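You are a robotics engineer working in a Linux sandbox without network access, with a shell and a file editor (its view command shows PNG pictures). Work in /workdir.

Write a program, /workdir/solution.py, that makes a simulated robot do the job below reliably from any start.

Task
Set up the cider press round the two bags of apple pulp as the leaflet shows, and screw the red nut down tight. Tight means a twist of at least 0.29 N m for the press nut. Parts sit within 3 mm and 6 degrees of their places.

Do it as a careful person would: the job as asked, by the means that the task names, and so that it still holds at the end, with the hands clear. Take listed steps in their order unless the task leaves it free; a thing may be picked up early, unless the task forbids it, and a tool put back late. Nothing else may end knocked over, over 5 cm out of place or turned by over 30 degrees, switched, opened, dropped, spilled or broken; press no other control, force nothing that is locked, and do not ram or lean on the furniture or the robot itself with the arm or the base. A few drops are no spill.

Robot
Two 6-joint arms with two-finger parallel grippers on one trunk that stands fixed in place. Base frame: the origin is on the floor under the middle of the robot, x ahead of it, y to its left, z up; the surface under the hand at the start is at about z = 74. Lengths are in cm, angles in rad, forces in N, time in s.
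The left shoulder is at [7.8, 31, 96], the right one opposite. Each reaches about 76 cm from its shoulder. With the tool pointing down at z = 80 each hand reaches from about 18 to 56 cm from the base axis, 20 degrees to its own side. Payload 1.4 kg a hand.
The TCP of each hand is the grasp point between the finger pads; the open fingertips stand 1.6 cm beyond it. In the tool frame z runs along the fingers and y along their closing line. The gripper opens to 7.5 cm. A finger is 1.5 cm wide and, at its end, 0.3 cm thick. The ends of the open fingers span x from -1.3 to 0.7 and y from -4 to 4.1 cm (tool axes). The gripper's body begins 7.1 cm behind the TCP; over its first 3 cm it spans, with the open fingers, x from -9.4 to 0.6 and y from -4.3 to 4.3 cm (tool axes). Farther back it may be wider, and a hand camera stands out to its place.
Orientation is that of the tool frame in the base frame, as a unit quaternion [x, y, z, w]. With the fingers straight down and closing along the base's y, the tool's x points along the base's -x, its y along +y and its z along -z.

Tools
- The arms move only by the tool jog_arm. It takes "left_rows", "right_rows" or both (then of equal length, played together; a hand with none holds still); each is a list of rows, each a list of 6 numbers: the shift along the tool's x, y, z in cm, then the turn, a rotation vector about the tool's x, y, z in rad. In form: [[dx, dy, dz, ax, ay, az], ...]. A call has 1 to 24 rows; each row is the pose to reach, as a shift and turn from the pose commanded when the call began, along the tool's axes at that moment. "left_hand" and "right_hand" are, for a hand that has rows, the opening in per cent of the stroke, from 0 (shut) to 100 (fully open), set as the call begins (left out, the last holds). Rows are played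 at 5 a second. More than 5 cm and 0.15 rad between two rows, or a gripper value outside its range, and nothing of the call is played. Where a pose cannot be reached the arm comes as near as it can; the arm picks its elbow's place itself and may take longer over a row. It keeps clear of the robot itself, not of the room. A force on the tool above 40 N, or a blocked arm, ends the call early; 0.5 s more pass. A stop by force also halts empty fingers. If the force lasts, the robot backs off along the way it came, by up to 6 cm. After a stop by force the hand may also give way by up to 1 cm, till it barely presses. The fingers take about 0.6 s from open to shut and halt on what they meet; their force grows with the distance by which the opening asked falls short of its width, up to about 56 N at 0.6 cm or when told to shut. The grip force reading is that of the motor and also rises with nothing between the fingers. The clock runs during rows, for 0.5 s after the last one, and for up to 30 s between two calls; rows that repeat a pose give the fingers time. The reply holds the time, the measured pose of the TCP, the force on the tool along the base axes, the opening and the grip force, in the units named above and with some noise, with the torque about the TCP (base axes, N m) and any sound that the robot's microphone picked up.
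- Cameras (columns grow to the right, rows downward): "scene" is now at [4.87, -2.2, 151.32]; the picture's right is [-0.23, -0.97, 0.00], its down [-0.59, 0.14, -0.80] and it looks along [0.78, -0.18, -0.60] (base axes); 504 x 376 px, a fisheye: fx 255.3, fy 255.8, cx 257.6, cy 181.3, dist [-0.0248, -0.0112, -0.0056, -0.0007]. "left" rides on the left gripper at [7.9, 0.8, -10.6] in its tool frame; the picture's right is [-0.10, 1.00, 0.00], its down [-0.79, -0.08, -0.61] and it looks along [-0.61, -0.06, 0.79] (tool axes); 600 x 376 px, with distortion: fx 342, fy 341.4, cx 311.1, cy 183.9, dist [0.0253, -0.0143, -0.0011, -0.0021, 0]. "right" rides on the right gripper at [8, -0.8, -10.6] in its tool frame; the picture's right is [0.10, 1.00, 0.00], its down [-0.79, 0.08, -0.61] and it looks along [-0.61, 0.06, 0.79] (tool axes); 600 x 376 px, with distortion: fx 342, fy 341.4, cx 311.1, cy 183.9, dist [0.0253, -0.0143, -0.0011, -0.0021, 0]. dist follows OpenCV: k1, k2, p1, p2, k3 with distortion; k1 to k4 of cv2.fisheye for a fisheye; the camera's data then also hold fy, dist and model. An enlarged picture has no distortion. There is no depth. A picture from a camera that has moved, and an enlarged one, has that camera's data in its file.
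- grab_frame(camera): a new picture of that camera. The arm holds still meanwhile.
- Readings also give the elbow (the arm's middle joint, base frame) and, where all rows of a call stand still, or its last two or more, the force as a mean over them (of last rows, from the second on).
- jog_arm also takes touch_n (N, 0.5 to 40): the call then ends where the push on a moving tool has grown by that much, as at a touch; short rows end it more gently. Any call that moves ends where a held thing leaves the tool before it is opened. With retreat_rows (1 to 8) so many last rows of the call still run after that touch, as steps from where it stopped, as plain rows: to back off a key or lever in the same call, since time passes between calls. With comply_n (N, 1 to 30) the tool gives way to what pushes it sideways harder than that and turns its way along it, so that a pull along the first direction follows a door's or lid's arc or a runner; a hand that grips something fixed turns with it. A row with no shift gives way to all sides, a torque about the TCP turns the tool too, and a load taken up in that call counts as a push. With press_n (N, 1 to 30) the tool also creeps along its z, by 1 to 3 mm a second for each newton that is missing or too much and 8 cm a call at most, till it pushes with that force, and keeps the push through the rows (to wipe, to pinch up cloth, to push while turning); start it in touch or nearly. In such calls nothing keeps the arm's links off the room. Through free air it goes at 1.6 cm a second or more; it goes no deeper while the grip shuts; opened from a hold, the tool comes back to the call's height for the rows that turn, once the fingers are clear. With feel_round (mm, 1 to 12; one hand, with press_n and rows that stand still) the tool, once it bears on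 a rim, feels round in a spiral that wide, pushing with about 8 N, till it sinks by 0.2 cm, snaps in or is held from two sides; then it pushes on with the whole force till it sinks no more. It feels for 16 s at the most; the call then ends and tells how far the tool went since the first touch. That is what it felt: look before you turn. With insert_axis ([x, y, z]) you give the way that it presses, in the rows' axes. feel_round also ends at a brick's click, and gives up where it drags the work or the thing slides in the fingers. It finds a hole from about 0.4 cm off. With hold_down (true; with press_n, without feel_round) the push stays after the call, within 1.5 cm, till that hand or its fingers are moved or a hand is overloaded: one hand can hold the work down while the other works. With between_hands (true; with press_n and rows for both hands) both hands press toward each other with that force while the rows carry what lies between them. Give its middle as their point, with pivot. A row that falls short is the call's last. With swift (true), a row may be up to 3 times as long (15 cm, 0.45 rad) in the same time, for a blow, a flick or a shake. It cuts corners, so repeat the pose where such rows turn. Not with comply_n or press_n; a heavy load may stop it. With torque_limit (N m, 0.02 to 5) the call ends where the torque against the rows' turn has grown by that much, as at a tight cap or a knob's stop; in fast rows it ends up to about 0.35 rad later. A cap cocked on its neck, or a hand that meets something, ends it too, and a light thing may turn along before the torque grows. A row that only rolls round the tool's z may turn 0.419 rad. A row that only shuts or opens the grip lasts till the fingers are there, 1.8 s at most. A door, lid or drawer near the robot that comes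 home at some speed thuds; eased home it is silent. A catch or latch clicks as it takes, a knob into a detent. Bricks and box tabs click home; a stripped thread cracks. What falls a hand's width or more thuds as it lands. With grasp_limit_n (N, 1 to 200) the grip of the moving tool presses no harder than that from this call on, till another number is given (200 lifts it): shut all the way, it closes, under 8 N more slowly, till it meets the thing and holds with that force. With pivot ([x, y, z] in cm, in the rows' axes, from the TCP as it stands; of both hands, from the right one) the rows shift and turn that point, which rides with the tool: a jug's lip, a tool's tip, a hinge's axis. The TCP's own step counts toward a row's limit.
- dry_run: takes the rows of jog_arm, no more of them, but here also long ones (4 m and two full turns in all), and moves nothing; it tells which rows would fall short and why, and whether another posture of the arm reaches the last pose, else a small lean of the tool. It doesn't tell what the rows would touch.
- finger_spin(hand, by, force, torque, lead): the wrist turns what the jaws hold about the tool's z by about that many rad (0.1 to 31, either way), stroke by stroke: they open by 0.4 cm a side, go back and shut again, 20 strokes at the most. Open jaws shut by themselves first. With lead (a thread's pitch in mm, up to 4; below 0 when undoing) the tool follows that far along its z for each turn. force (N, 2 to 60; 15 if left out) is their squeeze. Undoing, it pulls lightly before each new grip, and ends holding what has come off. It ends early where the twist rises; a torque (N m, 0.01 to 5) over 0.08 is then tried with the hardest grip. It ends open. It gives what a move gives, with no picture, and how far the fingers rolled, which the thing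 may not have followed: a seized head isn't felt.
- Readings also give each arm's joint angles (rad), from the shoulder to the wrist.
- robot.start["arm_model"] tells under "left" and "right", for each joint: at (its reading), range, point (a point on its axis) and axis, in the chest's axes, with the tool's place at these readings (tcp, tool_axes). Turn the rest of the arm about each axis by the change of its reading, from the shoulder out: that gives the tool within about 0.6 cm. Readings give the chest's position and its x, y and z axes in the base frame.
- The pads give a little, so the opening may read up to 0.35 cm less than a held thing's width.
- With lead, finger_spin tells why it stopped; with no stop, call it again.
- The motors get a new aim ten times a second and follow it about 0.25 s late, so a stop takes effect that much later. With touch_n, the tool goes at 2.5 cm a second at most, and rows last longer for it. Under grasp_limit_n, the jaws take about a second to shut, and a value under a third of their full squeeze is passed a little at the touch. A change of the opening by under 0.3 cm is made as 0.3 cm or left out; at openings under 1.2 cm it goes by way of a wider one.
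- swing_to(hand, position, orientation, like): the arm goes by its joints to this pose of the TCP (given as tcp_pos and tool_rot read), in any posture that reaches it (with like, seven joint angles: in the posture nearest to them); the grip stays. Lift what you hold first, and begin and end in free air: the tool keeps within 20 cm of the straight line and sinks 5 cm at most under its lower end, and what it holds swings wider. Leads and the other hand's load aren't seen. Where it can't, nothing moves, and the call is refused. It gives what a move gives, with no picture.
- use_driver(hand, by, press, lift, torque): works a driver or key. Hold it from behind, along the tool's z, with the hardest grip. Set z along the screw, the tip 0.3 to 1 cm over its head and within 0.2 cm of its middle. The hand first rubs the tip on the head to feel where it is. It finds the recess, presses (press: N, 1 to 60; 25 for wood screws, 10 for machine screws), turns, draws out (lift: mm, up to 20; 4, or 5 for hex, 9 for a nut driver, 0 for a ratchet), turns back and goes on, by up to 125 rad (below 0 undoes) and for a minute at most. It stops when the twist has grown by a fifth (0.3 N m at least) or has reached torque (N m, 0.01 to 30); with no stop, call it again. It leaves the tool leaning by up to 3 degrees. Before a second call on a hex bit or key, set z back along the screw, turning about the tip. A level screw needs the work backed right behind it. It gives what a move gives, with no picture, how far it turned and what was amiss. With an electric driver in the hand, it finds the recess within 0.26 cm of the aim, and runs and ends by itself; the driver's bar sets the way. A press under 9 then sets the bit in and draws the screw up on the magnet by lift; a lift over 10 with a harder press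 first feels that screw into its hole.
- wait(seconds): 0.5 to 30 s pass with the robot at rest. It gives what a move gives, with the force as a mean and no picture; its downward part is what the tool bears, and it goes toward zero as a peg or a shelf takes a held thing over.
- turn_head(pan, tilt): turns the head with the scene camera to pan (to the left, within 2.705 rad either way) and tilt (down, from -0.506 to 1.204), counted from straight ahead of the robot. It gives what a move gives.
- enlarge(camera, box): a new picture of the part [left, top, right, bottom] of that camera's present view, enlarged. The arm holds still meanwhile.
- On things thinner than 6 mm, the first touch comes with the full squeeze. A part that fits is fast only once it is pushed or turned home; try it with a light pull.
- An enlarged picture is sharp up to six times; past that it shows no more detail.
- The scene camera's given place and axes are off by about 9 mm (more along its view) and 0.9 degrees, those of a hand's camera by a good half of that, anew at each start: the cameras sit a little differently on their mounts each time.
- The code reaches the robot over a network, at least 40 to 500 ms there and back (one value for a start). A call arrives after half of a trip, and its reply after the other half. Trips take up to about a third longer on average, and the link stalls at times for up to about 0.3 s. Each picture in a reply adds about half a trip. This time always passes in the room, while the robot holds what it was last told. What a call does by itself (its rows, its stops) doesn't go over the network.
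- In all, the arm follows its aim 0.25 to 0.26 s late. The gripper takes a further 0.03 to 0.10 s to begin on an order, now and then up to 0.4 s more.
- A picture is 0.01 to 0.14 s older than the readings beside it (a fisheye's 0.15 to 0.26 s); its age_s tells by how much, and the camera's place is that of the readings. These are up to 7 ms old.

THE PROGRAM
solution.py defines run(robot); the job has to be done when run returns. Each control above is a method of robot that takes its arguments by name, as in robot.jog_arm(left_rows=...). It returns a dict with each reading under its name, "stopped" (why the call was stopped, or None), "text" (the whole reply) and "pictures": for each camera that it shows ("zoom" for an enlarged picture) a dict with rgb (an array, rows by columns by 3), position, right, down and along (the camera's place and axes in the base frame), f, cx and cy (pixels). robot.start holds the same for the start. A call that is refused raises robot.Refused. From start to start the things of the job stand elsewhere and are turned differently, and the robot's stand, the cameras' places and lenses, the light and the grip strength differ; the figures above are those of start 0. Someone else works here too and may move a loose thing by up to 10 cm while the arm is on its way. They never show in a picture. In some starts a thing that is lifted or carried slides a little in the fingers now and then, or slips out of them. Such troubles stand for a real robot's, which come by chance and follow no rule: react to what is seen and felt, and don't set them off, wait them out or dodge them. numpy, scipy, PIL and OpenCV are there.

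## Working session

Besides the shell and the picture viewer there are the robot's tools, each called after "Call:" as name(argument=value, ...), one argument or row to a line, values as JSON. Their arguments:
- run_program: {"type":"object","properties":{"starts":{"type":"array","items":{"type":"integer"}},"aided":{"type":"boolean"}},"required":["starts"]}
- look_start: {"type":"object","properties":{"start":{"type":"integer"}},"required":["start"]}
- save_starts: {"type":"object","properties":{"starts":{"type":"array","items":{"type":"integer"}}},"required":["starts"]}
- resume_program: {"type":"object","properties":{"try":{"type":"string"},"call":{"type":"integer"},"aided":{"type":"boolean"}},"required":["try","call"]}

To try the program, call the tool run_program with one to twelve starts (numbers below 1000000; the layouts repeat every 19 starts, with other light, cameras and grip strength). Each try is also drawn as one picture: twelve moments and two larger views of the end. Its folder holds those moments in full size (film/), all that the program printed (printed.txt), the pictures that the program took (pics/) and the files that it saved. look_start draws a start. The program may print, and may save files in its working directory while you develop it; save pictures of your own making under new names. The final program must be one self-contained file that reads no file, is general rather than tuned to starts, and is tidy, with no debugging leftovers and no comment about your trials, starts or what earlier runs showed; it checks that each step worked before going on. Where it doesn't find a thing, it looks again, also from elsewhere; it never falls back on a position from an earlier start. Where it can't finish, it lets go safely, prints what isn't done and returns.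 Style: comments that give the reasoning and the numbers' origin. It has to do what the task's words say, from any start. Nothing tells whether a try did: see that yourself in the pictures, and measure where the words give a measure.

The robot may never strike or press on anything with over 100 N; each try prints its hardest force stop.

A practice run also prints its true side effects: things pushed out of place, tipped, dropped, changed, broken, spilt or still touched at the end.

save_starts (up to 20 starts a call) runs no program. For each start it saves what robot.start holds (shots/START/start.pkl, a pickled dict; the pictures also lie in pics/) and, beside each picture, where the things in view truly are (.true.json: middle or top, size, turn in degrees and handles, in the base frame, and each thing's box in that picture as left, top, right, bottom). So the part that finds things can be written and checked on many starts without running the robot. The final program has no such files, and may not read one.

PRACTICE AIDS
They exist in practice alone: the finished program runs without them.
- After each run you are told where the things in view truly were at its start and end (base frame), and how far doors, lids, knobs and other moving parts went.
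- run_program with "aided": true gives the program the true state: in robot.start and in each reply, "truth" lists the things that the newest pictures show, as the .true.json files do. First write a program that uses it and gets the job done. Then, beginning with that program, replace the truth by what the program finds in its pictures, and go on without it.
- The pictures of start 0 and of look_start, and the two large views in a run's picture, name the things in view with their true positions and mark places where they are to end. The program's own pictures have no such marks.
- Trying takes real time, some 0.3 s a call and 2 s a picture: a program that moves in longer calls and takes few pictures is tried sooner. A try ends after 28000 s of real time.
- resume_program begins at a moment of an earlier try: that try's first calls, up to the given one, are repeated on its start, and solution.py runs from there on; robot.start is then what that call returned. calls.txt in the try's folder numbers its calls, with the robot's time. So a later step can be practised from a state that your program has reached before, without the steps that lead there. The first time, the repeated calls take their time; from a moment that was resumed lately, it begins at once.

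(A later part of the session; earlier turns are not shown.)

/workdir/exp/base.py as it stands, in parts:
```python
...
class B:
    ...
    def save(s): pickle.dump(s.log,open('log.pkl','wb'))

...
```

Call:
run_program(
  starts=[149,150,151,152,153,154,155],
)

```text
start 149: the program ran to its end; ended at 2736 s after 1627 calls; force stops 0; side effects: none; picture: runs/051_start149/film.png
truly, at the start (base frame, cm): press pan middle [40.6, 4.8, 83.8], turned -87.0 degrees; oak stave middle [23.2, 35.6, 78.9], turned 37.0 degrees; oak stave middle [29.0, 51.1, 78.5], turned -11.0 degrees; oak stave middle [36.7, 48.1, 78.9], turned -179.0 degrees; oak stave middle [38.2, 37.9, 78.9], turned 175.0 degrees; oak stave middle [49.5, 33.0, 78.9], turned -90.0 degrees; oak stave middle [25.5, 26.0, 78.9], turned -90.0 degrees; oak stave middle [31.5, 26.0, 78.9], turned -90.0 degrees; oak stave middle [37.5, 26.0, 78.9], turned -90.0 degrees; oak stave middle [35.9, 20.2, 78.5], turned 150.0 degrees; oak stave middle [52.7, 26.1, 78.9], turned -89.0 degrees; basket hoop middle [44.6, -27.2, 75.3], turned -87.0 degrees; pulp bag middle [50.9, 43.3, 77.6], turned -96.0 degrees; half board middle [32.0, -30.5, 76.1], turned -87.0 degrees; press block middle [24.3, -16.6, 75.9], turned 3.0 degrees; pulp bag middle [30.0, 43.0, 77.6], turned 0.0 degrees
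truly, at the end (base frame, cm): press pan middle [40.6, 4.8, 83.8], turned -87.0 degrees; oak stave middle [43.2, -1.9, 81.8], turned -158.0 degrees; oak stave middle [38.8, -2.1, 81.8], turned -15.0 degrees; oak stave middle [46.6, 0.9, 81.8], turned 57.0 degrees; oak stave middle [47.7, 5.2, 81.8], turned 93.0 degrees; oak stave middle [35.1, 0.3, 81.8], turned 130.0 degrees; oak stave middle [34.6, 8.7, 81.8], turned -123.0 degrees; oak stave middle [38.0, 11.3, 81.8], turned -159.0 degrees; oak stave middle [42.5, 11.6, 81.8], turned 166.0 degrees; oak stave middle [46.2, 9.2, 81.8], turned 129.0 degrees; oak stave middle [33.5, 4.4, 81.8], turned -87.0 degrees; basket hoop middle [40.7, 4.7, 85.7], turned -153.0 degrees; pulp bag middle [44.1, 5.0, 80.5], turned -86.0 degrees; half board middle [37.0, 4.6, 85.5], turned 93.0 degrees; press block middle [40.4, 7.5, 86.9], turned 93.0 degrees; half board middle [44.0, 4.9, 85.5], turned -87.0 degrees
The press is set up, and the nut holds against a twist of 0.45 N m.

start 150: the program ran to its end; ended at 2374 s after 1422 calls; force stops 0; side effects: none; picture: runs/051_start150/film.png
truly, at the start (base frame, cm): press pan middle [40.3, -2.2, 83.8], turned -94.0 degrees; oak stave middle [45.8, 30.2, 78.9], turned -19.0 degrees; oak stave middle [35.8, 23.5, 78.9], turned -91.0 degrees; oak stave middle [44.7, 25.8, 78.9], turned -126.0 degrees; oak stave middle [36.6, 33.6, 78.9], turned 38.0 degrees; oak stave middle [53.8, 23.3, 78.9], turned -91.0 degrees; oak stave middle [29.7, 16.6, 78.9], turned -91.0 degrees; oak stave middle [35.7, 16.5, 78.9], turned -91.0 degrees; oak stave middle [43.9, 15.6, 78.9], turned 97.0 degrees; oak stave middle [47.7, 16.4, 78.9], turned -91.0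 degrees; oak stave middle [65.0, 11.1, 78.5], turned 13.0 degrees; basket hoop middle [49.6, -36.4, 75.3], turned -92.0 degrees; pulp bag middle [51.9, 36.1, 77.6], turned 171.0 degrees; half board middle [36.9, -38.7, 76.1], turned -92.0 degrees; press block middle [30.2, -24.3, 75.9], turned -2.0 degrees; pulp bag middle [28.5, 34.7, 77.6], turned 73.0 degrees
truly, at the end (base frame, cm): press pan middle [40.3, -2.2, 83.8], turned -94.0 degrees; oak stave middle [37.7, -8.8, 81.8], turned -22.0 degrees; oak stave middle [43.0, 4.4, 81.8], turned -22.0 degrees; oak stave middle [45.8, -6.7, 81.8], turned -130.0 degrees; oak stave middle [46.4, 1.5, 81.8], turned -59.0 degrees; oak stave middle [35.0, 2.4, 81.8], turned 50.0 degrees; oak stave middle [38.6, 4.7, 81.8], turned 13.0 degrees; oak stave middle [34.3, -6.0, 81.8], turned 122.0 degrees; oak stave middle [42.1, -9.1, 81.8], turned 14.0 degrees; oak stave middle [33.3, -1.7, 81.8], turned -94.0 degrees; basket hoop middle [40.5, -2.3, 85.7], turned -27.0 degrees; half board middle [43.8, -2.4, 85.5], turned -94.0 degrees; press block middle [40.5, 0.6, 86.9], turned -95.0 degrees; pulp bag middle [43.8, -2.4, 80.5], turned -94.0 degrees; half board middle [36.8, -1.9, 85.5], turned 85.0 degrees; press block middle [40.1, -4.9, 86.9], turned 86.0 degrees
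Trouble: the stave isn't where it was seen
The press is set up, and the nut holds against a twist of 0.45 N m.

start 151: the program ran to its end; ended at 2698 s after 1502 calls; force stops 0; side effects: none; picture: runs/051_start151/film.png
truly, at the start (base frame, cm): press pan middle [32.2, -8.5, 83.8], turned -87.0 degrees; oak stave middle [20.4, 22.3, 78.9], turned 59.0 degrees; oak stave middle [26.5, 18.0, 78.9], turned -90.0 degrees; oak stave middle [29.9, 20.0, 78.9], turned -70.0 degrees; oak stave middle [37.2, 22.7, 78.9], turned 160.0 degrees; oak stave middle [44.5, 18.0, 78.9], turned -90.0 degrees; oak stave middle [20.5, 11.0, 78.9], turned -90.0 degrees; oak stave middle [26.5, 11.0, 78.9], turned -90.0 degrees; oak stave middle [23.6, 12.2, 78.9], turned 98.0 degrees; oak stave middle [38.5, 11.0, 78.9], turned -90.0 degrees; oak stave middle [46.9, 13.3, 78.9], turned -30.0 degrees; basket hoop middle [39.3, -42.5, 75.3], turned -90.0 degrees; pulp bag middle [40.0, 28.0, 77.6], turned 0.0 degrees; half board middle [26.6, -45.2, 76.1], turned -90.0 degrees; press block middle [19.5, -31.0, 75.9], turned 0.0 degrees; pulp bag middle [25.0, 28.0, 77.6], turned 0.0 degrees
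truly, at the end (base frame, cm): press pan middle [32.2, -8.5, 83.8], turned -88.0 degrees; oak stave middle [30.3, -15.4, 81.8], turned 164.0 degrees; oak stave middle [26.3, -4.6, 81.8], turned -124.0 degrees; oak stave middle [38.1, -12.4, 81.8], turned -123.0 degrees; oak stave middle [39.3, -8.3, 81.8], turned 92.0 degrees; oak stave middle [34.1, -1.7, 81.8], turned -16.0 degrees; oak stave middle [34.7, -15.1, 81.8], turned -160.0 degrees; oak stave middle [25.2, -8.9, 81.8], turned -88.0 degrees; oak stave middle [26.7, -12.9, 81.8], turned 128.0 degrees; oak stave middle [29.8, -1.9, 81.8], turned -159.0 degrees; oak stave middle [37.8, -4.2, 81.8], turned -52.0 degrees; basket hoop middle [32.2, -8.5, 85.7], turned 21.0 degrees; pulp bag middle [35.6, -8.4, 80.5], turned -87.0 degrees; half board middle [35.7, -8.5, 85.5], turned -88.0 degrees; press block middle [32.2, -5.8, 86.9], turned -88.0 degrees; pulp bag middle [28.8, -8.5, 80.5], turned 92.0 degrees
The press is set up, and the nut holds against a twist of 0.45 N m.

start 152: the program ran to its end; ended at 3728 s after 2248 calls; force stops 0; side effects: none; picture: runs/051_start152/film.png
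truly, at the start (base frame, cm): press pan middle [51.5, -9.8, 83.8], turned -87.0 degrees; oak stave middle [48.7, 15.8, 78.9], turned -80.0 degrees; oak stave middle [38.9, 22.2, 78.9], turned 156.0 degrees; oak stave middle [50.9, 21.5, 78.9], turned -156.0 degrees; oak stave middle [44.1, 19.5, 78.9], turned 100.0 degrees; oak stave middle [69.3, 1.8, 78.5], turned -50.0 degrees; oak stave middle [40.5, 11.0, 78.9], turned -90.0 degrees; oak stave middle [46.5, 11.0, 78.9], turned -90.0 degrees; oak stave middle [52.5, 11.0, 78.9], turned -90.0 degrees; oak stave middle [58.5, 11.0, 78.9], turned -90.0 degrees; oak stave middle [64.5, 11.0, 78.9], turned -90.0 degrees; basket hoop middle [59.3, -42.5, 75.3], turned -90.0 degrees; pulp bag middle [60.1, 29.7, 77.6], turned 14.0 degrees; half board middle [46.6, -45.2, 76.1], turned -90.0 degrees; press block middle [39.5, -31.0, 75.9], turned 0.0 degrees; pulp bag middle [45.0, 28.0, 77.6], turned 0.0 degrees
truly, at the end (base frame, cm): press pan middle [45.1, -9.7, 83.8], turned -87.0 degrees; oak stave middle [42.6, -3.1, 81.8], turned 21.0 degrees; oak stave middle [50.6, -5.2, 81.8], turned 130.0 degrees; oak stave middle [39.2, -5.8, 81.8], turned 57.0 degrees; oak stave middle [47.0, -2.9, 81.8], turned 165.0 degrees; oak stave middle [39.6, -14.2, 81.8], turned -51.0 degrees; oak stave middle [52.2, -9.2, 81.8], turned -87.0 degrees; oak stave middle [47.7, -16.2, 81.8], turned -159.0 degrees; oak stave middle [43.3, -16.6, 81.8], turned -13.0 degrees; oak stave middle [38.1, -10.2, 81.8], turned -87.0 degrees; basket hoop middle [45.1, -9.7, 85.7], turned 3.0 degrees; pulp bag middle [48.5, -9.7, 80.6], turned -87.0 degrees; half board middle [48.6, -9.5, 85.5], turned -87.0 degrees; press block middle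 [45.0, -7.1, 86.9], turned -88.0 degrees; half board middle [41.5, -10.0, 85.5], turned 93.0 degrees; press block middle [45.2, -12.4, 86.9], turned 93.0 degrees
Trouble: the stave doesn't go down into its place
Trouble: the stave doesn't go down into its place
Trouble: the fingers didn't close on the block
The press is set up, and the nut holds against a twist of 0.45 N m.

start 153: the program ran to its end; ended at 2965 s after 1754 calls; force stops 0; side effects: none; picture: runs/051_start153/film.png
truly, at the start (base frame, cm): press pan middle [47.8, -0.2, 83.8], turned -89.0 degrees; oak stave middle [48.9, 32.0, 78.9], turned -158.0 degrees; oak stave middle [38.1, 27.7, 78.9], turned 122.0 degrees; oak stave middle [44.7, 27.5, 78.9], turned 109.0 degrees; oak stave middle [53.3, 27.2, 78.9], turned -92.0 degrees; oak stave middle [59.3, 26.9, 78.9], turned -92.0 degrees; oak stave middle [35.0, 20.8, 78.9], turned -92.0 degrees; oak stave middle [43.4, 18.5, 78.9], turned -104.0 degrees; oak stave middle [38.7, 22.6, 78.9], turned -133.0 degrees; oak stave middle [53.0, 20.2, 78.9], turned -92.0 degrees; oak stave middle [55.7, 22.1, 78.9], turned 85.0 degrees; basket hoop middle [54.3, -32.5, 75.3], turned -90.0 degrees; pulp bag middle [55.2, 37.1, 77.6], turned -2.0 degrees; half board middle [41.6, -35.2, 76.1], turned -90.0 degrees; press block middle [34.5, -21.0, 75.9], turned 0.0 degrees; pulp bag middle [38.5, 39.7, 77.6], turned -169.0 degrees
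truly, at the end (base frame, cm): press pan middle [46.0, -0.1, 83.8], turned -87.0 degrees; oak stave middle [47.9, 6.7, 81.8], turned 165.0 degrees; oak stave middle [43.5, 6.5, 81.8], turned -159.0 degrees; oak stave middle [53.1, 0.3, 81.8], turned 93.0 degrees; oak stave middle [40.1, 3.7, 81.8], turned 57.0 degrees; oak stave middle [39.0, -0.6, 81.8], turned -87.0 degrees; oak stave middle [52.0, -4.0, 81.8], turned -123.0 degrees; oak stave middle [51.6, 4.3, 81.8], turned 129.0 degrees; oak stave middle [48.6, -6.8, 81.8], turned -159.0 degrees; oak stave middle [44.2, -7.0, 81.8], turned -15.0 degrees; oak stave middle [40.6, -4.6, 81.8], turned 129.0 degrees; basket hoop middle [46.2, -0.1, 85.7], turned -160.0 degrees; pulp bag middle [42.6, -0.3, 80.5], turned 93.0 degrees; half board middle [49.8, 0.0, 85.5], turned -87.0 degrees; press block middle [46.1, -2.9, 86.9], turned -87.0 degrees; pulp bag middle [49.5, 0.1, 80.5], turned -87.0 degrees
Trouble: the right arm was stopped: stopped in row 9 (right hand): the held thing left the tool; the commanded pose is now the measured one
Trouble: the washer isn't where it was seen
The press is set up, and the nut holds against a twist of 0.45 N m.

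start 154: the program ran to its end; ended at 2348 s after 1493 calls; force stops 0; side effects: none; picture: runs/051_start154/film.png
truly, at the start (base frame, cm): press pan middle [38.1, -14.0, 83.8], turned -94.0 degrees; oak stave middle [23.1, 12.0, 78.9], turned 67.0 degrees; oak stave middle [31.5, 13.0, 78.9], turned -90.0 degrees; oak stave middle [37.5, 13.0, 78.9], turned -90.0 degrees; oak stave middle [40.8, 14.5, 78.9], turned -117.0 degrees; oak stave middle [55.4, -3.7, 78.5], turned 66.0 degrees; oak stave middle [25.5, 6.0, 78.9], turned -90.0 degrees; oak stave middle [28.9, 3.6, 78.9], turned 58.0 degrees; oak stave middle [40.7, 3.6, 78.9], turned 81.0 degrees; oak stave middle [43.5, 6.0, 78.9], turned -90.0 degrees; oak stave middle [47.6, 3.7, 78.9], turned 118.0 degrees; basket hoop middle [44.3, -47.5, 75.3], turned -90.0 degrees; pulp bag middle [45.0, 23.0, 77.6], turned 0.0 degrees; half board middle [31.6, -50.2, 76.1], turned -90.0 degrees; press block middle [24.5, -36.0, 75.9], turned 0.0 degrees; pulp bag middle [31.4, 23.1, 77.6], turned -55.0 degrees
truly, at the end (base frame, cm): press pan middle [38.2, -14.0, 83.8], turned -94.0 degrees; oak stave middle [36.3, -7.1, 81.8], turned 13.0 degrees; oak stave middle [40.8, -7.4, 81.8], turned 159.0 degrees; oak stave middle [31.1, -13.4, 81.8], turned -94.0 degrees; oak stave middle [32.2, -17.8, 81.8], turned -58.0 degrees; oak stave middle [43.6, -18.5, 81.8], turned 50.0 degrees; oak stave middle [45.3, -14.4, 81.8], turned -94.0 degrees; oak stave middle [44.1, -10.2, 81.8], turned -58.0 degrees; oak stave middle [39.9, -20.8, 81.8], turned 14.0 degrees; oak stave middle [35.5, -20.6, 81.8], turned 158.0 degrees; oak stave middle [32.8, -9.4, 81.8], turned 50.0 degrees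; basket hoop middle [38.1, -13.9, 85.7], turned -103.0 degrees; half board middle [34.6, -13.8, 85.5], turned 86.0 degrees; press block middle [37.9, -16.7, 86.9], turned 86.0 degrees; pulp bag middle [41.6, -14.2, 80.5], turned -94.0 degrees; half board middle [41.6, -14.2, 85.5], turned -94.0 degrees
The press is set up, and the nut holds against a twist of 0.45 N m.

start 155: the program ran to its end; ended at 585 s after 301 calls; force stops 9, the hardest at 40 N; side effects: press bag is still touched; picture: runs/051_start155/film.png
truly, at the start (base frame, cm): press pan middle [56.7, 0.0, 83.8], turned -94.0 degrees; oak stave middle [44.4, 25.4, 78.9], turned -15.0 degrees; oak stave middle [40.6, 37.7, 78.9], turned 47.0 degrees; oak stave middle [38.1, 30.6, 78.9], turned 68.0 degrees; oak stave middle [58.5, 28.0, 78.9], turned -90.0 degrees; oak stave middle [64.5, 28.0, 78.9], turned -90.0 degrees; oak stave middle [43.5, 20.2, 78.9], turned -91.0 degrees; oak stave middle [46.5, 21.0, 78.9], turned -90.0 degrees; oak stave middle [54.8, 20.8, 78.9], turned 110.0 degrees; oak stave middle [49.5, 19.5, 78.9], turned -70.0 degrees; oak stave middle [71.0, 15.3, 78.5], turned -177.0 degrees; basket hoop middle [59.3, -32.5, 75.3], turned -90.0 degrees; pulp bag middle [61.5, 34.3, 77.6], turned 174.0 degrees; half board middle [46.6, -35.2, 76.1], turned -90.0 degrees; press block middle [39.5, -21.0, 75.9], turned 0.0 degrees; pulp bag middle [51.3, 41.7, 77.6], turned -5.0 degrees
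truly, at the end (base frame, cm): press pan middle [47.2, 0.1, 83.8], turned -96.0 degrees; oak stave middle [44.4, 25.4, 78.9], turned -15.0 degrees; oak stave middle [40.6, 37.7, 78.9], turned 47.0 degrees; oak stave middle [38.1, 30.6, 78.9], turned 68.0 degrees; oak stave middle [58.5, 28.0, 78.9], turned -90.0 degrees; oak stave middle [64.5, 28.0, 78.9], turned -90.0 degrees; oak stave middle [43.5, 20.2, 78.9], turned -92.0 degrees; oak stave middle [46.5, 21.0, 78.9], turned -90.0 degrees; oak stave middle [54.8, 20.8, 78.9], turned 110.0 degrees; oak stave middle [49.5, 19.5, 78.9], turned -70.0 degrees; oak stave middle [71.0, 15.3, 78.5], turned -177.0 degrees; basket hoop middle [59.3, -32.5, 75.3], turned -90.0 degrees; pulp bag middle [42.3, -3.4, 82.2], turned 86.0 degrees; half board middle [46.6, -35.2, 76.1], turned -90.0 degrees; press block middle [39.5, -21.0, 75.9], turned 0.0 degrees; half board middle [46.6, -21.8, 76.1], turned -90.0 degrees
Trouble: the left arm was stopped: stopped in row 5 (left hand): the force on the tool passed its limit at 40 N (the readings are from after the stop); the commanded pose is now the measured one
Trouble: the left arm was stopped: stopped in row 4 (left hand): the force on the tool passed its limit at 40 N (the readings are from after the stop); the commanded pose is now the measured one
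Trouble: the left arm was stopped: stopped in row 6 (left hand): the force on the tool passed its limit at 40 N (the readings are from after the stop); the commanded pose is now the measured one
Trouble: the left arm fell short
Trouble: the left arm fell short
Giving up: the left arm fell short
Trouble: the left arm was stopped: stopped in row 7 (left hand): the force on the tool passed its limit at 40 N (the readings are from after the stop); the commanded pose is now the measured one
Trouble: the left arm was stopped: stopped in row 4 (left hand): the force on the tool passed its limit at 40 N (the readings are from after the stop); the commanded pose is now the measured one
Trouble: the left arm was stopped: stopped in row 4 (left hand): the force on the tool passed its limit at 40 N (the readings are from after the stop); the commanded pose is now the measured one
Not done: 1 x bag not in place; 10 x stave not in place; 1 x hoop not in place; 2 x half board not in place; 2 x block not in place; 1 x drilled block not in place; 1 x washer not in place; 1 x nut not in place; the nut isn't tight
```

```bash
cd /workdir; ls runs/051_start155 runs/051_start155/film | head -40; tail -60 runs/051_start155/calls.txt | cut -c1-220
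```

```text
runs/051_start155:
calls.txt
film
film.png
pics
printed.txt
solution.py

runs/051_start155/film:
00_0s.png
01_50s.png
02_75s.png
03_116s.png
04_140s.png
05_194s.png
06_242s.png
07_287s.png
08_339s.png
09_408s.png
10_510s.png
11_585s.png
242 438.6 s jog_arm
243 439.8 s jog_arm
244 440.9 s jog_arm
245 443.1 s jog_arm
246 445.5 s jog_arm
247 445.6 s grab_frame
248 445.7 s enlarge
249 455.3 s jog_arm
250 456.4 s jog_arm
251 457.8 s jog_arm
252 459.0 s jog_arm
253 460.6 s jog_arm
254 462.2 s jog_arm
255 463.0 s jog_arm
256 464.4 s jog_arm
257 464.4 s grab_frame
258 466.9 s jog_arm
259 468.3 s jog_arm
260 468.3 s grab_frame
261 470.3 s jog_arm
262 471.5 s jog_arm
263 473.0 s jog_arm
264 475.1 s jog_arm
265 479.3 s jog_arm
266 480.5 s jog_arm
267 482.3 s jog_arm
268 486.1 s jog_arm
269 489.9 s jog_arm
270 492.5 s jog_arm
271 495.7 s jog_arm
272 497.5 s jog_arm
273 498.9 s jog_arm
274 501.5 s jog_arm
275 502.7 s jog_arm
276 510.4 s jog_arm
277 512.8 s jog_arm
278 516.4 s jog_arm
279 520.0 s jog_arm
280 520.9 s swing_to
281 520.9 s enlarge
282 521.0 s enlarge
283 521.1 s enlarge
284 521.2 s enlarge
285 521.3 s enlarge
286 521.4 s enlarge
287 521.5 s enlarge
288 521.6 s enlarge
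289 532.7 s jog_arm
290 536.5 s jog_arm
291 540.3 s jog_arm
292 542.1 s jog_arm
293 544.9 s jog_arm
294 546.8 s jog_arm
295 548.5 s jog_arm
296 551.2 s jog_arm
297 553.7 s jog_arm
298 568.7 s jog_arm
299 570.6 s jog_arm
300 576.2 s jog_arm
301 584.5 s jog_arm
```

View /workdir/runs/051_start155/film.png

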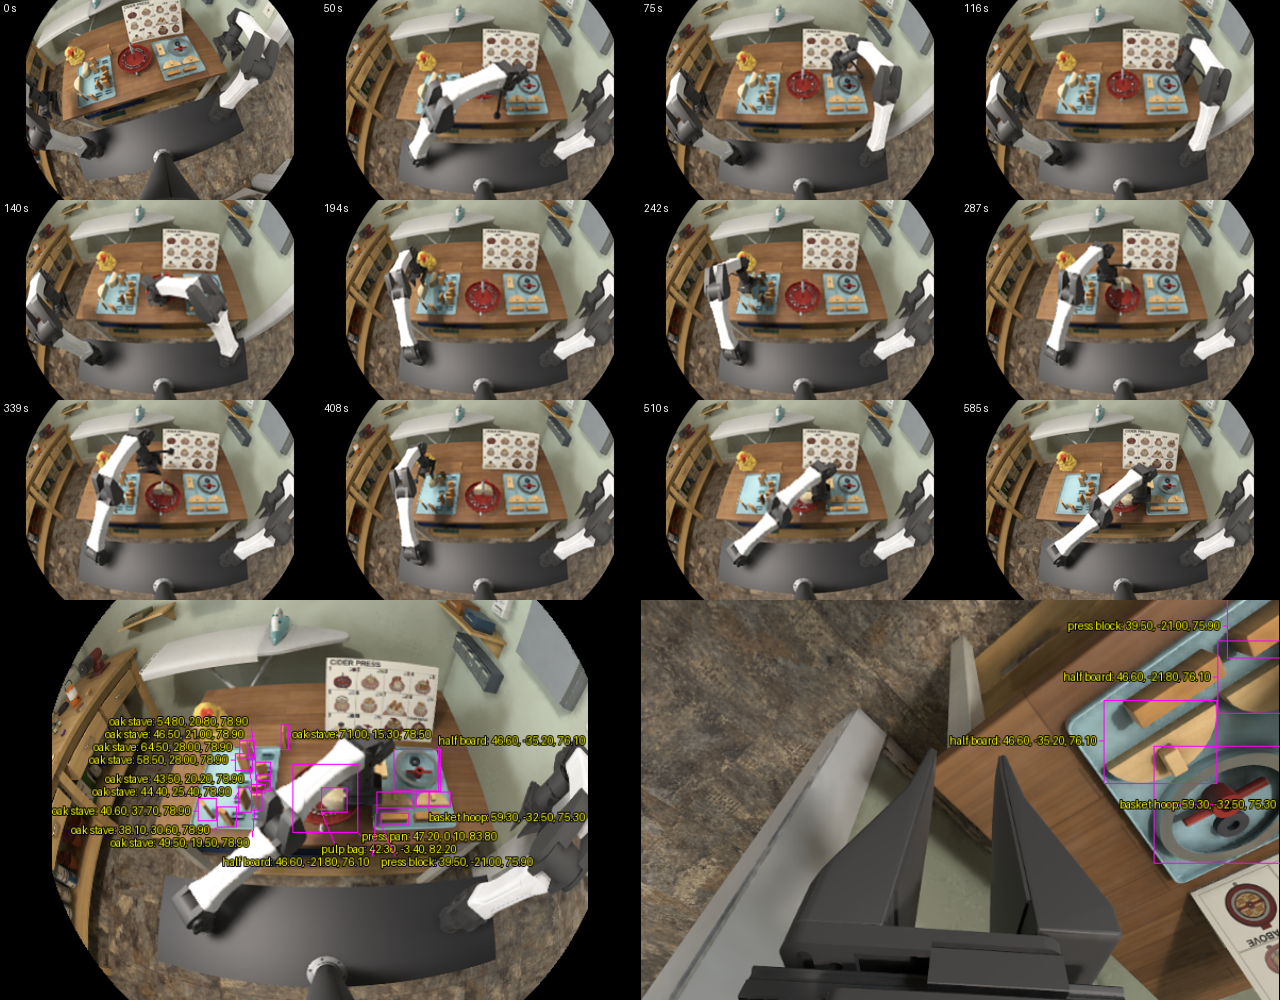

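```bash
cd /workdir; export OMP_NUM_THREADS=1; python3 - <<'E'
from PIL import Image
ims=[]
for s in range(149,155):
    im=Image.open(f'runs/051_start{s}/film.png'); ims.append(im.crop((0,600,640,1000)))
out=Image.new('RGB',(1920,800))
for i,im in enumerate(ims): out.paste(im,((i%3)*640,(i//3)*400))
out.save('pics/ends051.png')
E
for s in 149 150 151 152 153 154; do ls runs/051_start$s/film | tail -1; ls runs/051_start$s/pics | tail -3 | tr '\n' ' '; echo; done; ls runs/051_start155/pics | tail -40 | tr '\n' ' '; cmp solution.py data/final_051.py && cmp solution.py runs/051_start155/solution.py && echo same; cat src/h_work.py | sed -n 1,260p
```

```text
11_2736s.png
994_right.png 995_zoom.json 995_zoom.png 
11_2374s.png
993_right.png 995_right.json 995_right.png 
11_2698s.png
994_right.png 997_right.json 997_right.png 
11_3728s.png
981_left.png 982_zoom.json 982_zoom.png 
11_2965s.png
993_right.png 994_zoom.json 994_zoom.png 
11_2348s.png
995_zoom.png 998_right.json 998_right.png 
242_zoom.json 242_zoom.png 243_zoom.json 243_zoom.png 247_left.json 247_left.png 249_left.json 249_left.png 259_left.json 259_left.png 260_zoom.json 260_zoom.png 264_left.json 264_left.png 265_zoom.json 265_zoom.png 277_left.json 277_left.png 278_zoom.json 278_zoom.png 288_left.json 288_left.png 291_left.json 291_left.png 314_zoom.json 314_zoom.png 315_zoom.json 315_zoom.png 316_zoom.json 316_zoom.png 317_zoom.json 317_zoom.png 318_zoom.json 318_zoom.png 319_zoom.json 319_zoom.png 320_zoom.json 320_zoom.png 321_zoom.json 321_zoom.png same


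# --------------------------------------------------------------------------
# Taking a part and setting it into a place
# --------------------------------------------------------------------------

NEARLY = 1.0    # a part that is no farther than this from its place is shifted there without being taken out


def approach(bench, thing, grips):
    """Brings the open fingers close before a thing, and finds it from there.

    Tells whether the grip is still about as good as planned, now that the thing's pose is better known.
    """
    arm, kind, grip = grips.arm, thing.kind, grips.only([0])
    planned = pick_costs(grip, thing, bench.obstacles())[0]

    def target(back):
        return backed_off(thing.world @ grip.T[0], back, grip.askew)

    arm.intent = target(0)
    bench.travel(arm, arm.errors.joints_for(target(stand_off(kind))), min(grip.widths[0] + GAPE, STROKE))
    for back, extra in ((stand_off(kind), 0.3), (2.0, 0.08)):
        arm.move(target(back))
        arm.settle(target(back), 0.25)
        prior = np.c_[thing.doubt, spread((extra, extra, 0), (0, 0, 10 * extra), thing.world)]
        if arm.hand.T[2, 2] > -0.45:    # a level hand sees no top, and so judges turns worse than the head did
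            prior[3:] *= 0.1
        if bench.look(arm, bench.grab(arm), thing, prior)[0] < 0.55:
            bench.phantoms.append(thing.world)
            thing.quality = 0.0
            raise Trouble(f"the {kind.name} isn't where it was seen")
        thing.quality = 1.0
        if back > 2 and pick_costs(grip, thing, bench.obstacles())[0] > planned + 4:
            return False
    return True


def grasp(bench, thing, grips):
    """Closes the fingers on the thing that they have approached; returns its pose in the hand."""
    arm, grip, width = grips.arm, grips.T[0], grips.widths[0]
    bench.changed = True
    for back, within in ((0.5, 0.15), (0.0, 0.1)):
        target = backed_off(thing.world @ grip, back, grips.askew)
        arm.move(target, 0.5)
        arm.settle(target, within, tries=3)
    hold = inv(arm.hand.T) @ thing.world
    arm.grip(0, 18 if grips.askew else 200)     # squeezed hard by two edges, a part would squirt out
    if not -0.6 - 2 * grips.askew < arm.width - width < 0.6:
        thing.quality = 0.0
        arm.grip(min(width + GAPE, STROKE))
        withdraw(arm, stand_off(thing.kind), grips.askew)
        raise Trouble(f"the fingers didn't close on the {thing.kind.name}")
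    # The pads square the part up and centre it; along their faces it stays as it was.
    return from_row(to_row(hold @ grip) * [1, 0, 1, 0, 1, 0]) @ inv(grip)


def pick(bench, thing, grips, lift=3.0):
    """Takes a thing and lifts it."""
    arm = grips.arm
    thing.T = grasp(bench, thing, grips)
    thing.parent, thing.doubt, arm.held, arm.source = arm.hand, None, thing, arm.hand.T
    arm.move(backed_off(arm.hand.T, lift, True) if grips.askew else raised(arm.hand.T, lift), 0.6)


def withdraw(arm, distance, askew=False):
    """Draws the open fingers back, slowly at first, as far as the joints allow."""
    way = np.array([backed_off(arm.hand.T, back, askew) for back in np.linspace(0, distance, 7)])
    room = arm.leeway(way, arm.width)
    way = way[np.cumprod(room >= min(room[0] - 0.01, 0)) > 0]
    arm.move(way[:3][-1], 0.4)
    if len(way) > 3:
        arm.move(way[-1])
    arm.intent = None


def check_hold(bench, arm, askew=False):
    """Looks how the held thing lies in the fingers, and where the hand is."""
    thing, before = arm.held, arm.held.T
    loose = 3 if thing.kind in (BAG, HOOP) else 1
    usual = spread((0.15, 0.04 * loose, 0.15), (0.5 * loose, 1.2 * loose, 0.5 * loose), thing.T, PAD)
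    views = bench.grab(arm, thing)
    share, rest = (0, 0) if askew else bench.look(
        arm, views, thing, usual if thing.doubt is None else np.c_[thing.doubt, 0.4 * usual])
    if share < 0.6:
        # It has turned or slid between the pads, by however much.
        turns = [np.zeros(3)] + [angle * axis for axis in np.eye(3) for angle in (-44, -33, -22, -11, 11, 22, 33, 44)]
        if askew:   # most likely the pads have squared it up, or half so
            axes = thing.kind.grips[:, :3, 1] @ thing.T[:3, :3].T
            square = np.degrees(np.cross(axes[axes[:, 1].argmax()], EY))
            turns += [share * square + angle * EY for share in (0.5, 1.05) for angle in (-14, 0, 14)]
        guesses = [shift(*PAD) @ turned(*turn) @ shift(*-PAD) @ thing.T for turn in turns]
        bench.choose(arm, views, thing, guesses, lambda T: spread((0.5, 0.15, 0.6), 4, T, PAD))
        share, rest = bench.look(arm, views, thing, spread(0.15, 2, thing.T, PAD))
    if share < 0.6:
        thing.T, thing.quality = before, thing.quality - 0.5    # unseen twice, it is set down and sought anew
        raise Trouble(f"the {thing.kind.name} isn't in the fingers as it was")
    thing.quality = 1.0
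    if rest < 0.55:
        raise Trouble("the things round the hand aren't where they were seen")
    if gap(before, thing.T)[1] > rad(12) and not askew:     # the planned way would no longer be free
        raise Trouble(f"the {thing.kind.name} has turned in the fingers")


def foot_of(arm):
    """The middle of the held thing's underside, in the hand's frame."""
    points = apply(arm.held.T, arm.held.kind.points)
    heights = points @ arm.hand.T[2, :3]
    return points[heights < heights.min() + 0.5].mean(0)


def lower(arm, target, end, entry, wiggles=()):
    """Creeps down from free air until the hand is `end` over the target or is held up; returns its height.

    The arm is soft: 4.5 mm more lag than in free air is a push of a few newtons. Held up
    by that, it rubs the part in ever wider circles until it slips in (wiggles: each one's middle, its
    radius, and by how many degrees the part is twisted to and fro meanwhile).
    It steers only down to `entry`, from where the part is led.
    """
    foot, wiggles = foot_of(arm), list(wiggles)
    miss = arm.miss(target, foot)
    start = height = aim = -miss[2]
    lag = 1.2       # as much as friction may swallow before the arm sets out
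    while height > end and arm.force[2] < 20:
        if height - aim < lag + 0.45:
            step = 0.25 if min(start - height, height - end) < 0.9 else 0.5
            aim -= step
            path = shift(z=aim)[None]
        elif wiggles and height > end + 0.55:
            step, (middle, radius, twist) = np.inf, wiggles.pop(0)
            arm.trim[:2] += 0.5 * miss[:2]
            phases, pivot = np.outer(np.linspace(0, 2 * np.pi, 9), EZ), apply(target, foot[None])[0]
            circle = pose(rot(rad(twist) * np.sin(2 * phases)), pivot + middle + radius * rot(phases)[:, 0])
            path = shift(z=aim) @ np.r_[circle @ shift(*-pivot), [np.eye(4)]]
        else:
            break
        arm.follow(arm.errors.joints_for(path @ target), 0.4)
        miss = arm.miss(target, foot)
        moved, height = height + miss[2], -miss[2]
        if moved > 0.5 * step:
            lag = height - aim
            arm.trim[:2] += 0.7 * miss[:2] * (height > entry)
    return height


def seat(bench, arm, place):
    """Brings the held thing into a place, still holding it; returns the turn in which it will lie."""
    thing, costs = arm.held, put_costs(present_grip(arm), place, bench.obstacles())[:, 0]
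    if not np.isfinite(costs.min()):
        raise Trouble(f"the {thing.kind.name} is held so that it can't be set down there")
    nearly = place.error(thing)[0] < NEARLY and not place.led
    goal = place.turns[gap(place.world @ place.turns, thing.world)[1].argmin() if nearly else costs.argmin()]

    def target(offset=(0, 0, 0)):
        return place.world @ shift(*offset) @ goal @ inv(thing.T)

    def aim_at(offset, speed, aside=0.0):
        arm.move(target(offset), speed)
        arm.settle(target(offset), 0.15, foot_of(arm))
        check_hold(bench, arm)
        sight = unit((thing.world - arm.camera.world)[:2, 3])
        bias = shift(*aside * sight * (-1 if sight @ outward[:2] < 0 else 1))
        arm.settle(bias @ target(offset), 0.04, foot_of(arm), 10)
        return bias

    first, hover = place.way_in
    # In doubt, it errs towards the side that the part comes from, so that a stave doesn't shove a bag.
    outward = place.world[:3, :3] @ (np.array(first) * [0.1, 0.1, 0])
    arm.intent = target()
    if not nearly:
        bench.travel(arm, arm.errors.joints_for(target(first)))
        arm.settle(target(first), 0.2, foot_of(arm))
        check_hold(bench, arm)
        bench.changed = True
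        # Trays and the table differ by 4 mm, so a part that is only set down is lowered until it is felt to stand.
        end = -0.7 if place.base is None else place.drop + (-0.1 if place.led else 0.25)
        entry = hover[2] - 0.4 if place.led else -np.inf
        # If it doesn't go in, it is tried a little nearer and farther, as the hand's camera judges that least well.
        for count, aside in enumerate((0, 0, 0.25, -0.25, 0.5, -0.5) if place.led else (0, 0.12, -0.12, 0.25)):
            wiggles = [(0, 0.4, 1.2 * count), (outward, 0.7, 1.2 * count)] * place.led
            height = lower(arm, aim_at(hover, 0.6, aside) @ target(), end, entry, wiggles)
            if height < place.drop + (0.45 if place.base else 0.8):
                break
        else:
            arm.move(target(hover))
            raise Trouble(f"the {thing.kind.name} doesn't go down into its place")
    if place.base and not place.led:
        aim_at((0, 0, place.drop), 0.4)
    return goal


def let_go(bench, arm, thing, touching=True, askew=False):
    """Opens the fingers so far that they have as much room outside as they have to the thing."""
    if touching:    # the command is eased to where the hand is, or the arm would spring when the fingers open
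        arm.follow([arm.q], 0.4)
    way = np.array([backed_off(arm.hand.T, distance, askew) for distance in (0, 0.75, 1.5, 3.0)])
    openings = np.minimum(arm.width + LET_GO + np.arange(0, 1.5, 0.2), STROKE)
    inside, outside = (np.array([clearance(arm, way, opening, bodies).min() for opening in openings])
                       for bodies in ([thing], bench.obstacles(thing)))
    if arm.held:
        thing.hang_on(None)
        thing.doubt, arm.held = spread(0.15, 1.5), None
    arm.grip(openings[np.argmax(np.minimum(inside, np.minimum.accumulate(outside)) - 0.1 * openings)])


def set_down(bench, arm):
    """Rids a hand of its load by feel alone: on a bare spot, or else where it was taken from."""
    thing, grip = arm.held, present_grip(arm)
    spot = resting_place(bench, thing, [grip])[2]
    T = arm.source
    if spot:
        T = spot.world @ spot.turns[put_costs(grip, spot, bench.obstacles())[:, 0].argmin()] @ grip.T[0]
    try:
        bench.travel(arm, arm.errors.joints_for(raised(T, 3.5)))
    except bench.setbacks:
        # Then it has to go on whatever is under it; but never beside the table.
        if not np.array_equal(thing.world[:2, 3].clip(*bench.area), thing.world[:2, 3]):
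            raise
    bench.changed, thing.quality = True, 0.0
    lower(arm, raised(arm.hand.T, TABLE - apply(thing.world, thing.kind.points)[:, 2].min()), -2.0, -np.inf)
    topples = bool(spot) and spot.topples
    let_go(bench, arm, thing, askew=topples)
    withdraw(arm, 5.0, topples)


def put(bench, arm, place):
    """Sets the held thing into a place, lets go, and looks where it has come to rest."""
    thing = arm.held
    goal = seat(bench, arm, place)
    let_go(bench, arm, thing, place.led or place.base is None, place.topples)
    thing.T, thing.parent, place.thing = place.T @ goal, place.base, thing
    withdraw(arm, stand_off(thing.kind), place.topples)
    if place.topples:
        thing.quality = 0.0     # it is sought anew
        return bench.survey()
    views = bench.grab(arm, thing)
    for prior in (spread((0.2, 0.2, 0.15), (1, 1, 2), thing.world), spread(0.7, 7)):
        if not bench.look(arm, views, thing, prior)[0] < 0.6:
            return
    thing.quality = 0.0
    raise Trouble(f"the {thing.kind.name} didn't stay where it was put")


# --------------------------------------------------------------------------
# Moving the pan, and screwing the nut down
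# --------------------------------------------------------------------------

WITHIN_REACH = 47.5     # with the spindle farther out than this, the places behind it can't be reached
TIGHT = 0.45            # N m; the task asks for 0.29, and the reading is only good to about 0.1


def way_to_draw(bench):
    """How far the pan should be drawn towards the robot, without its rim passing the table's edge."""
    beyond = max((inv(arm.errors.base(arm.errors.state)) @ bench.pan.T)[0, 3] for arm in bench.arms) - WITHIN_REACH
    return min(beyond + 2.5, bench.pan.T[0, 3] - 10.5 - bench.area[0, 0]) if beyond > 0 else 0.0


def draw_pan_near(bench):
    """Slides the pan towards the robot by its rim; pulled by the spindle, it would tip."""
    pan = bench.pan
```

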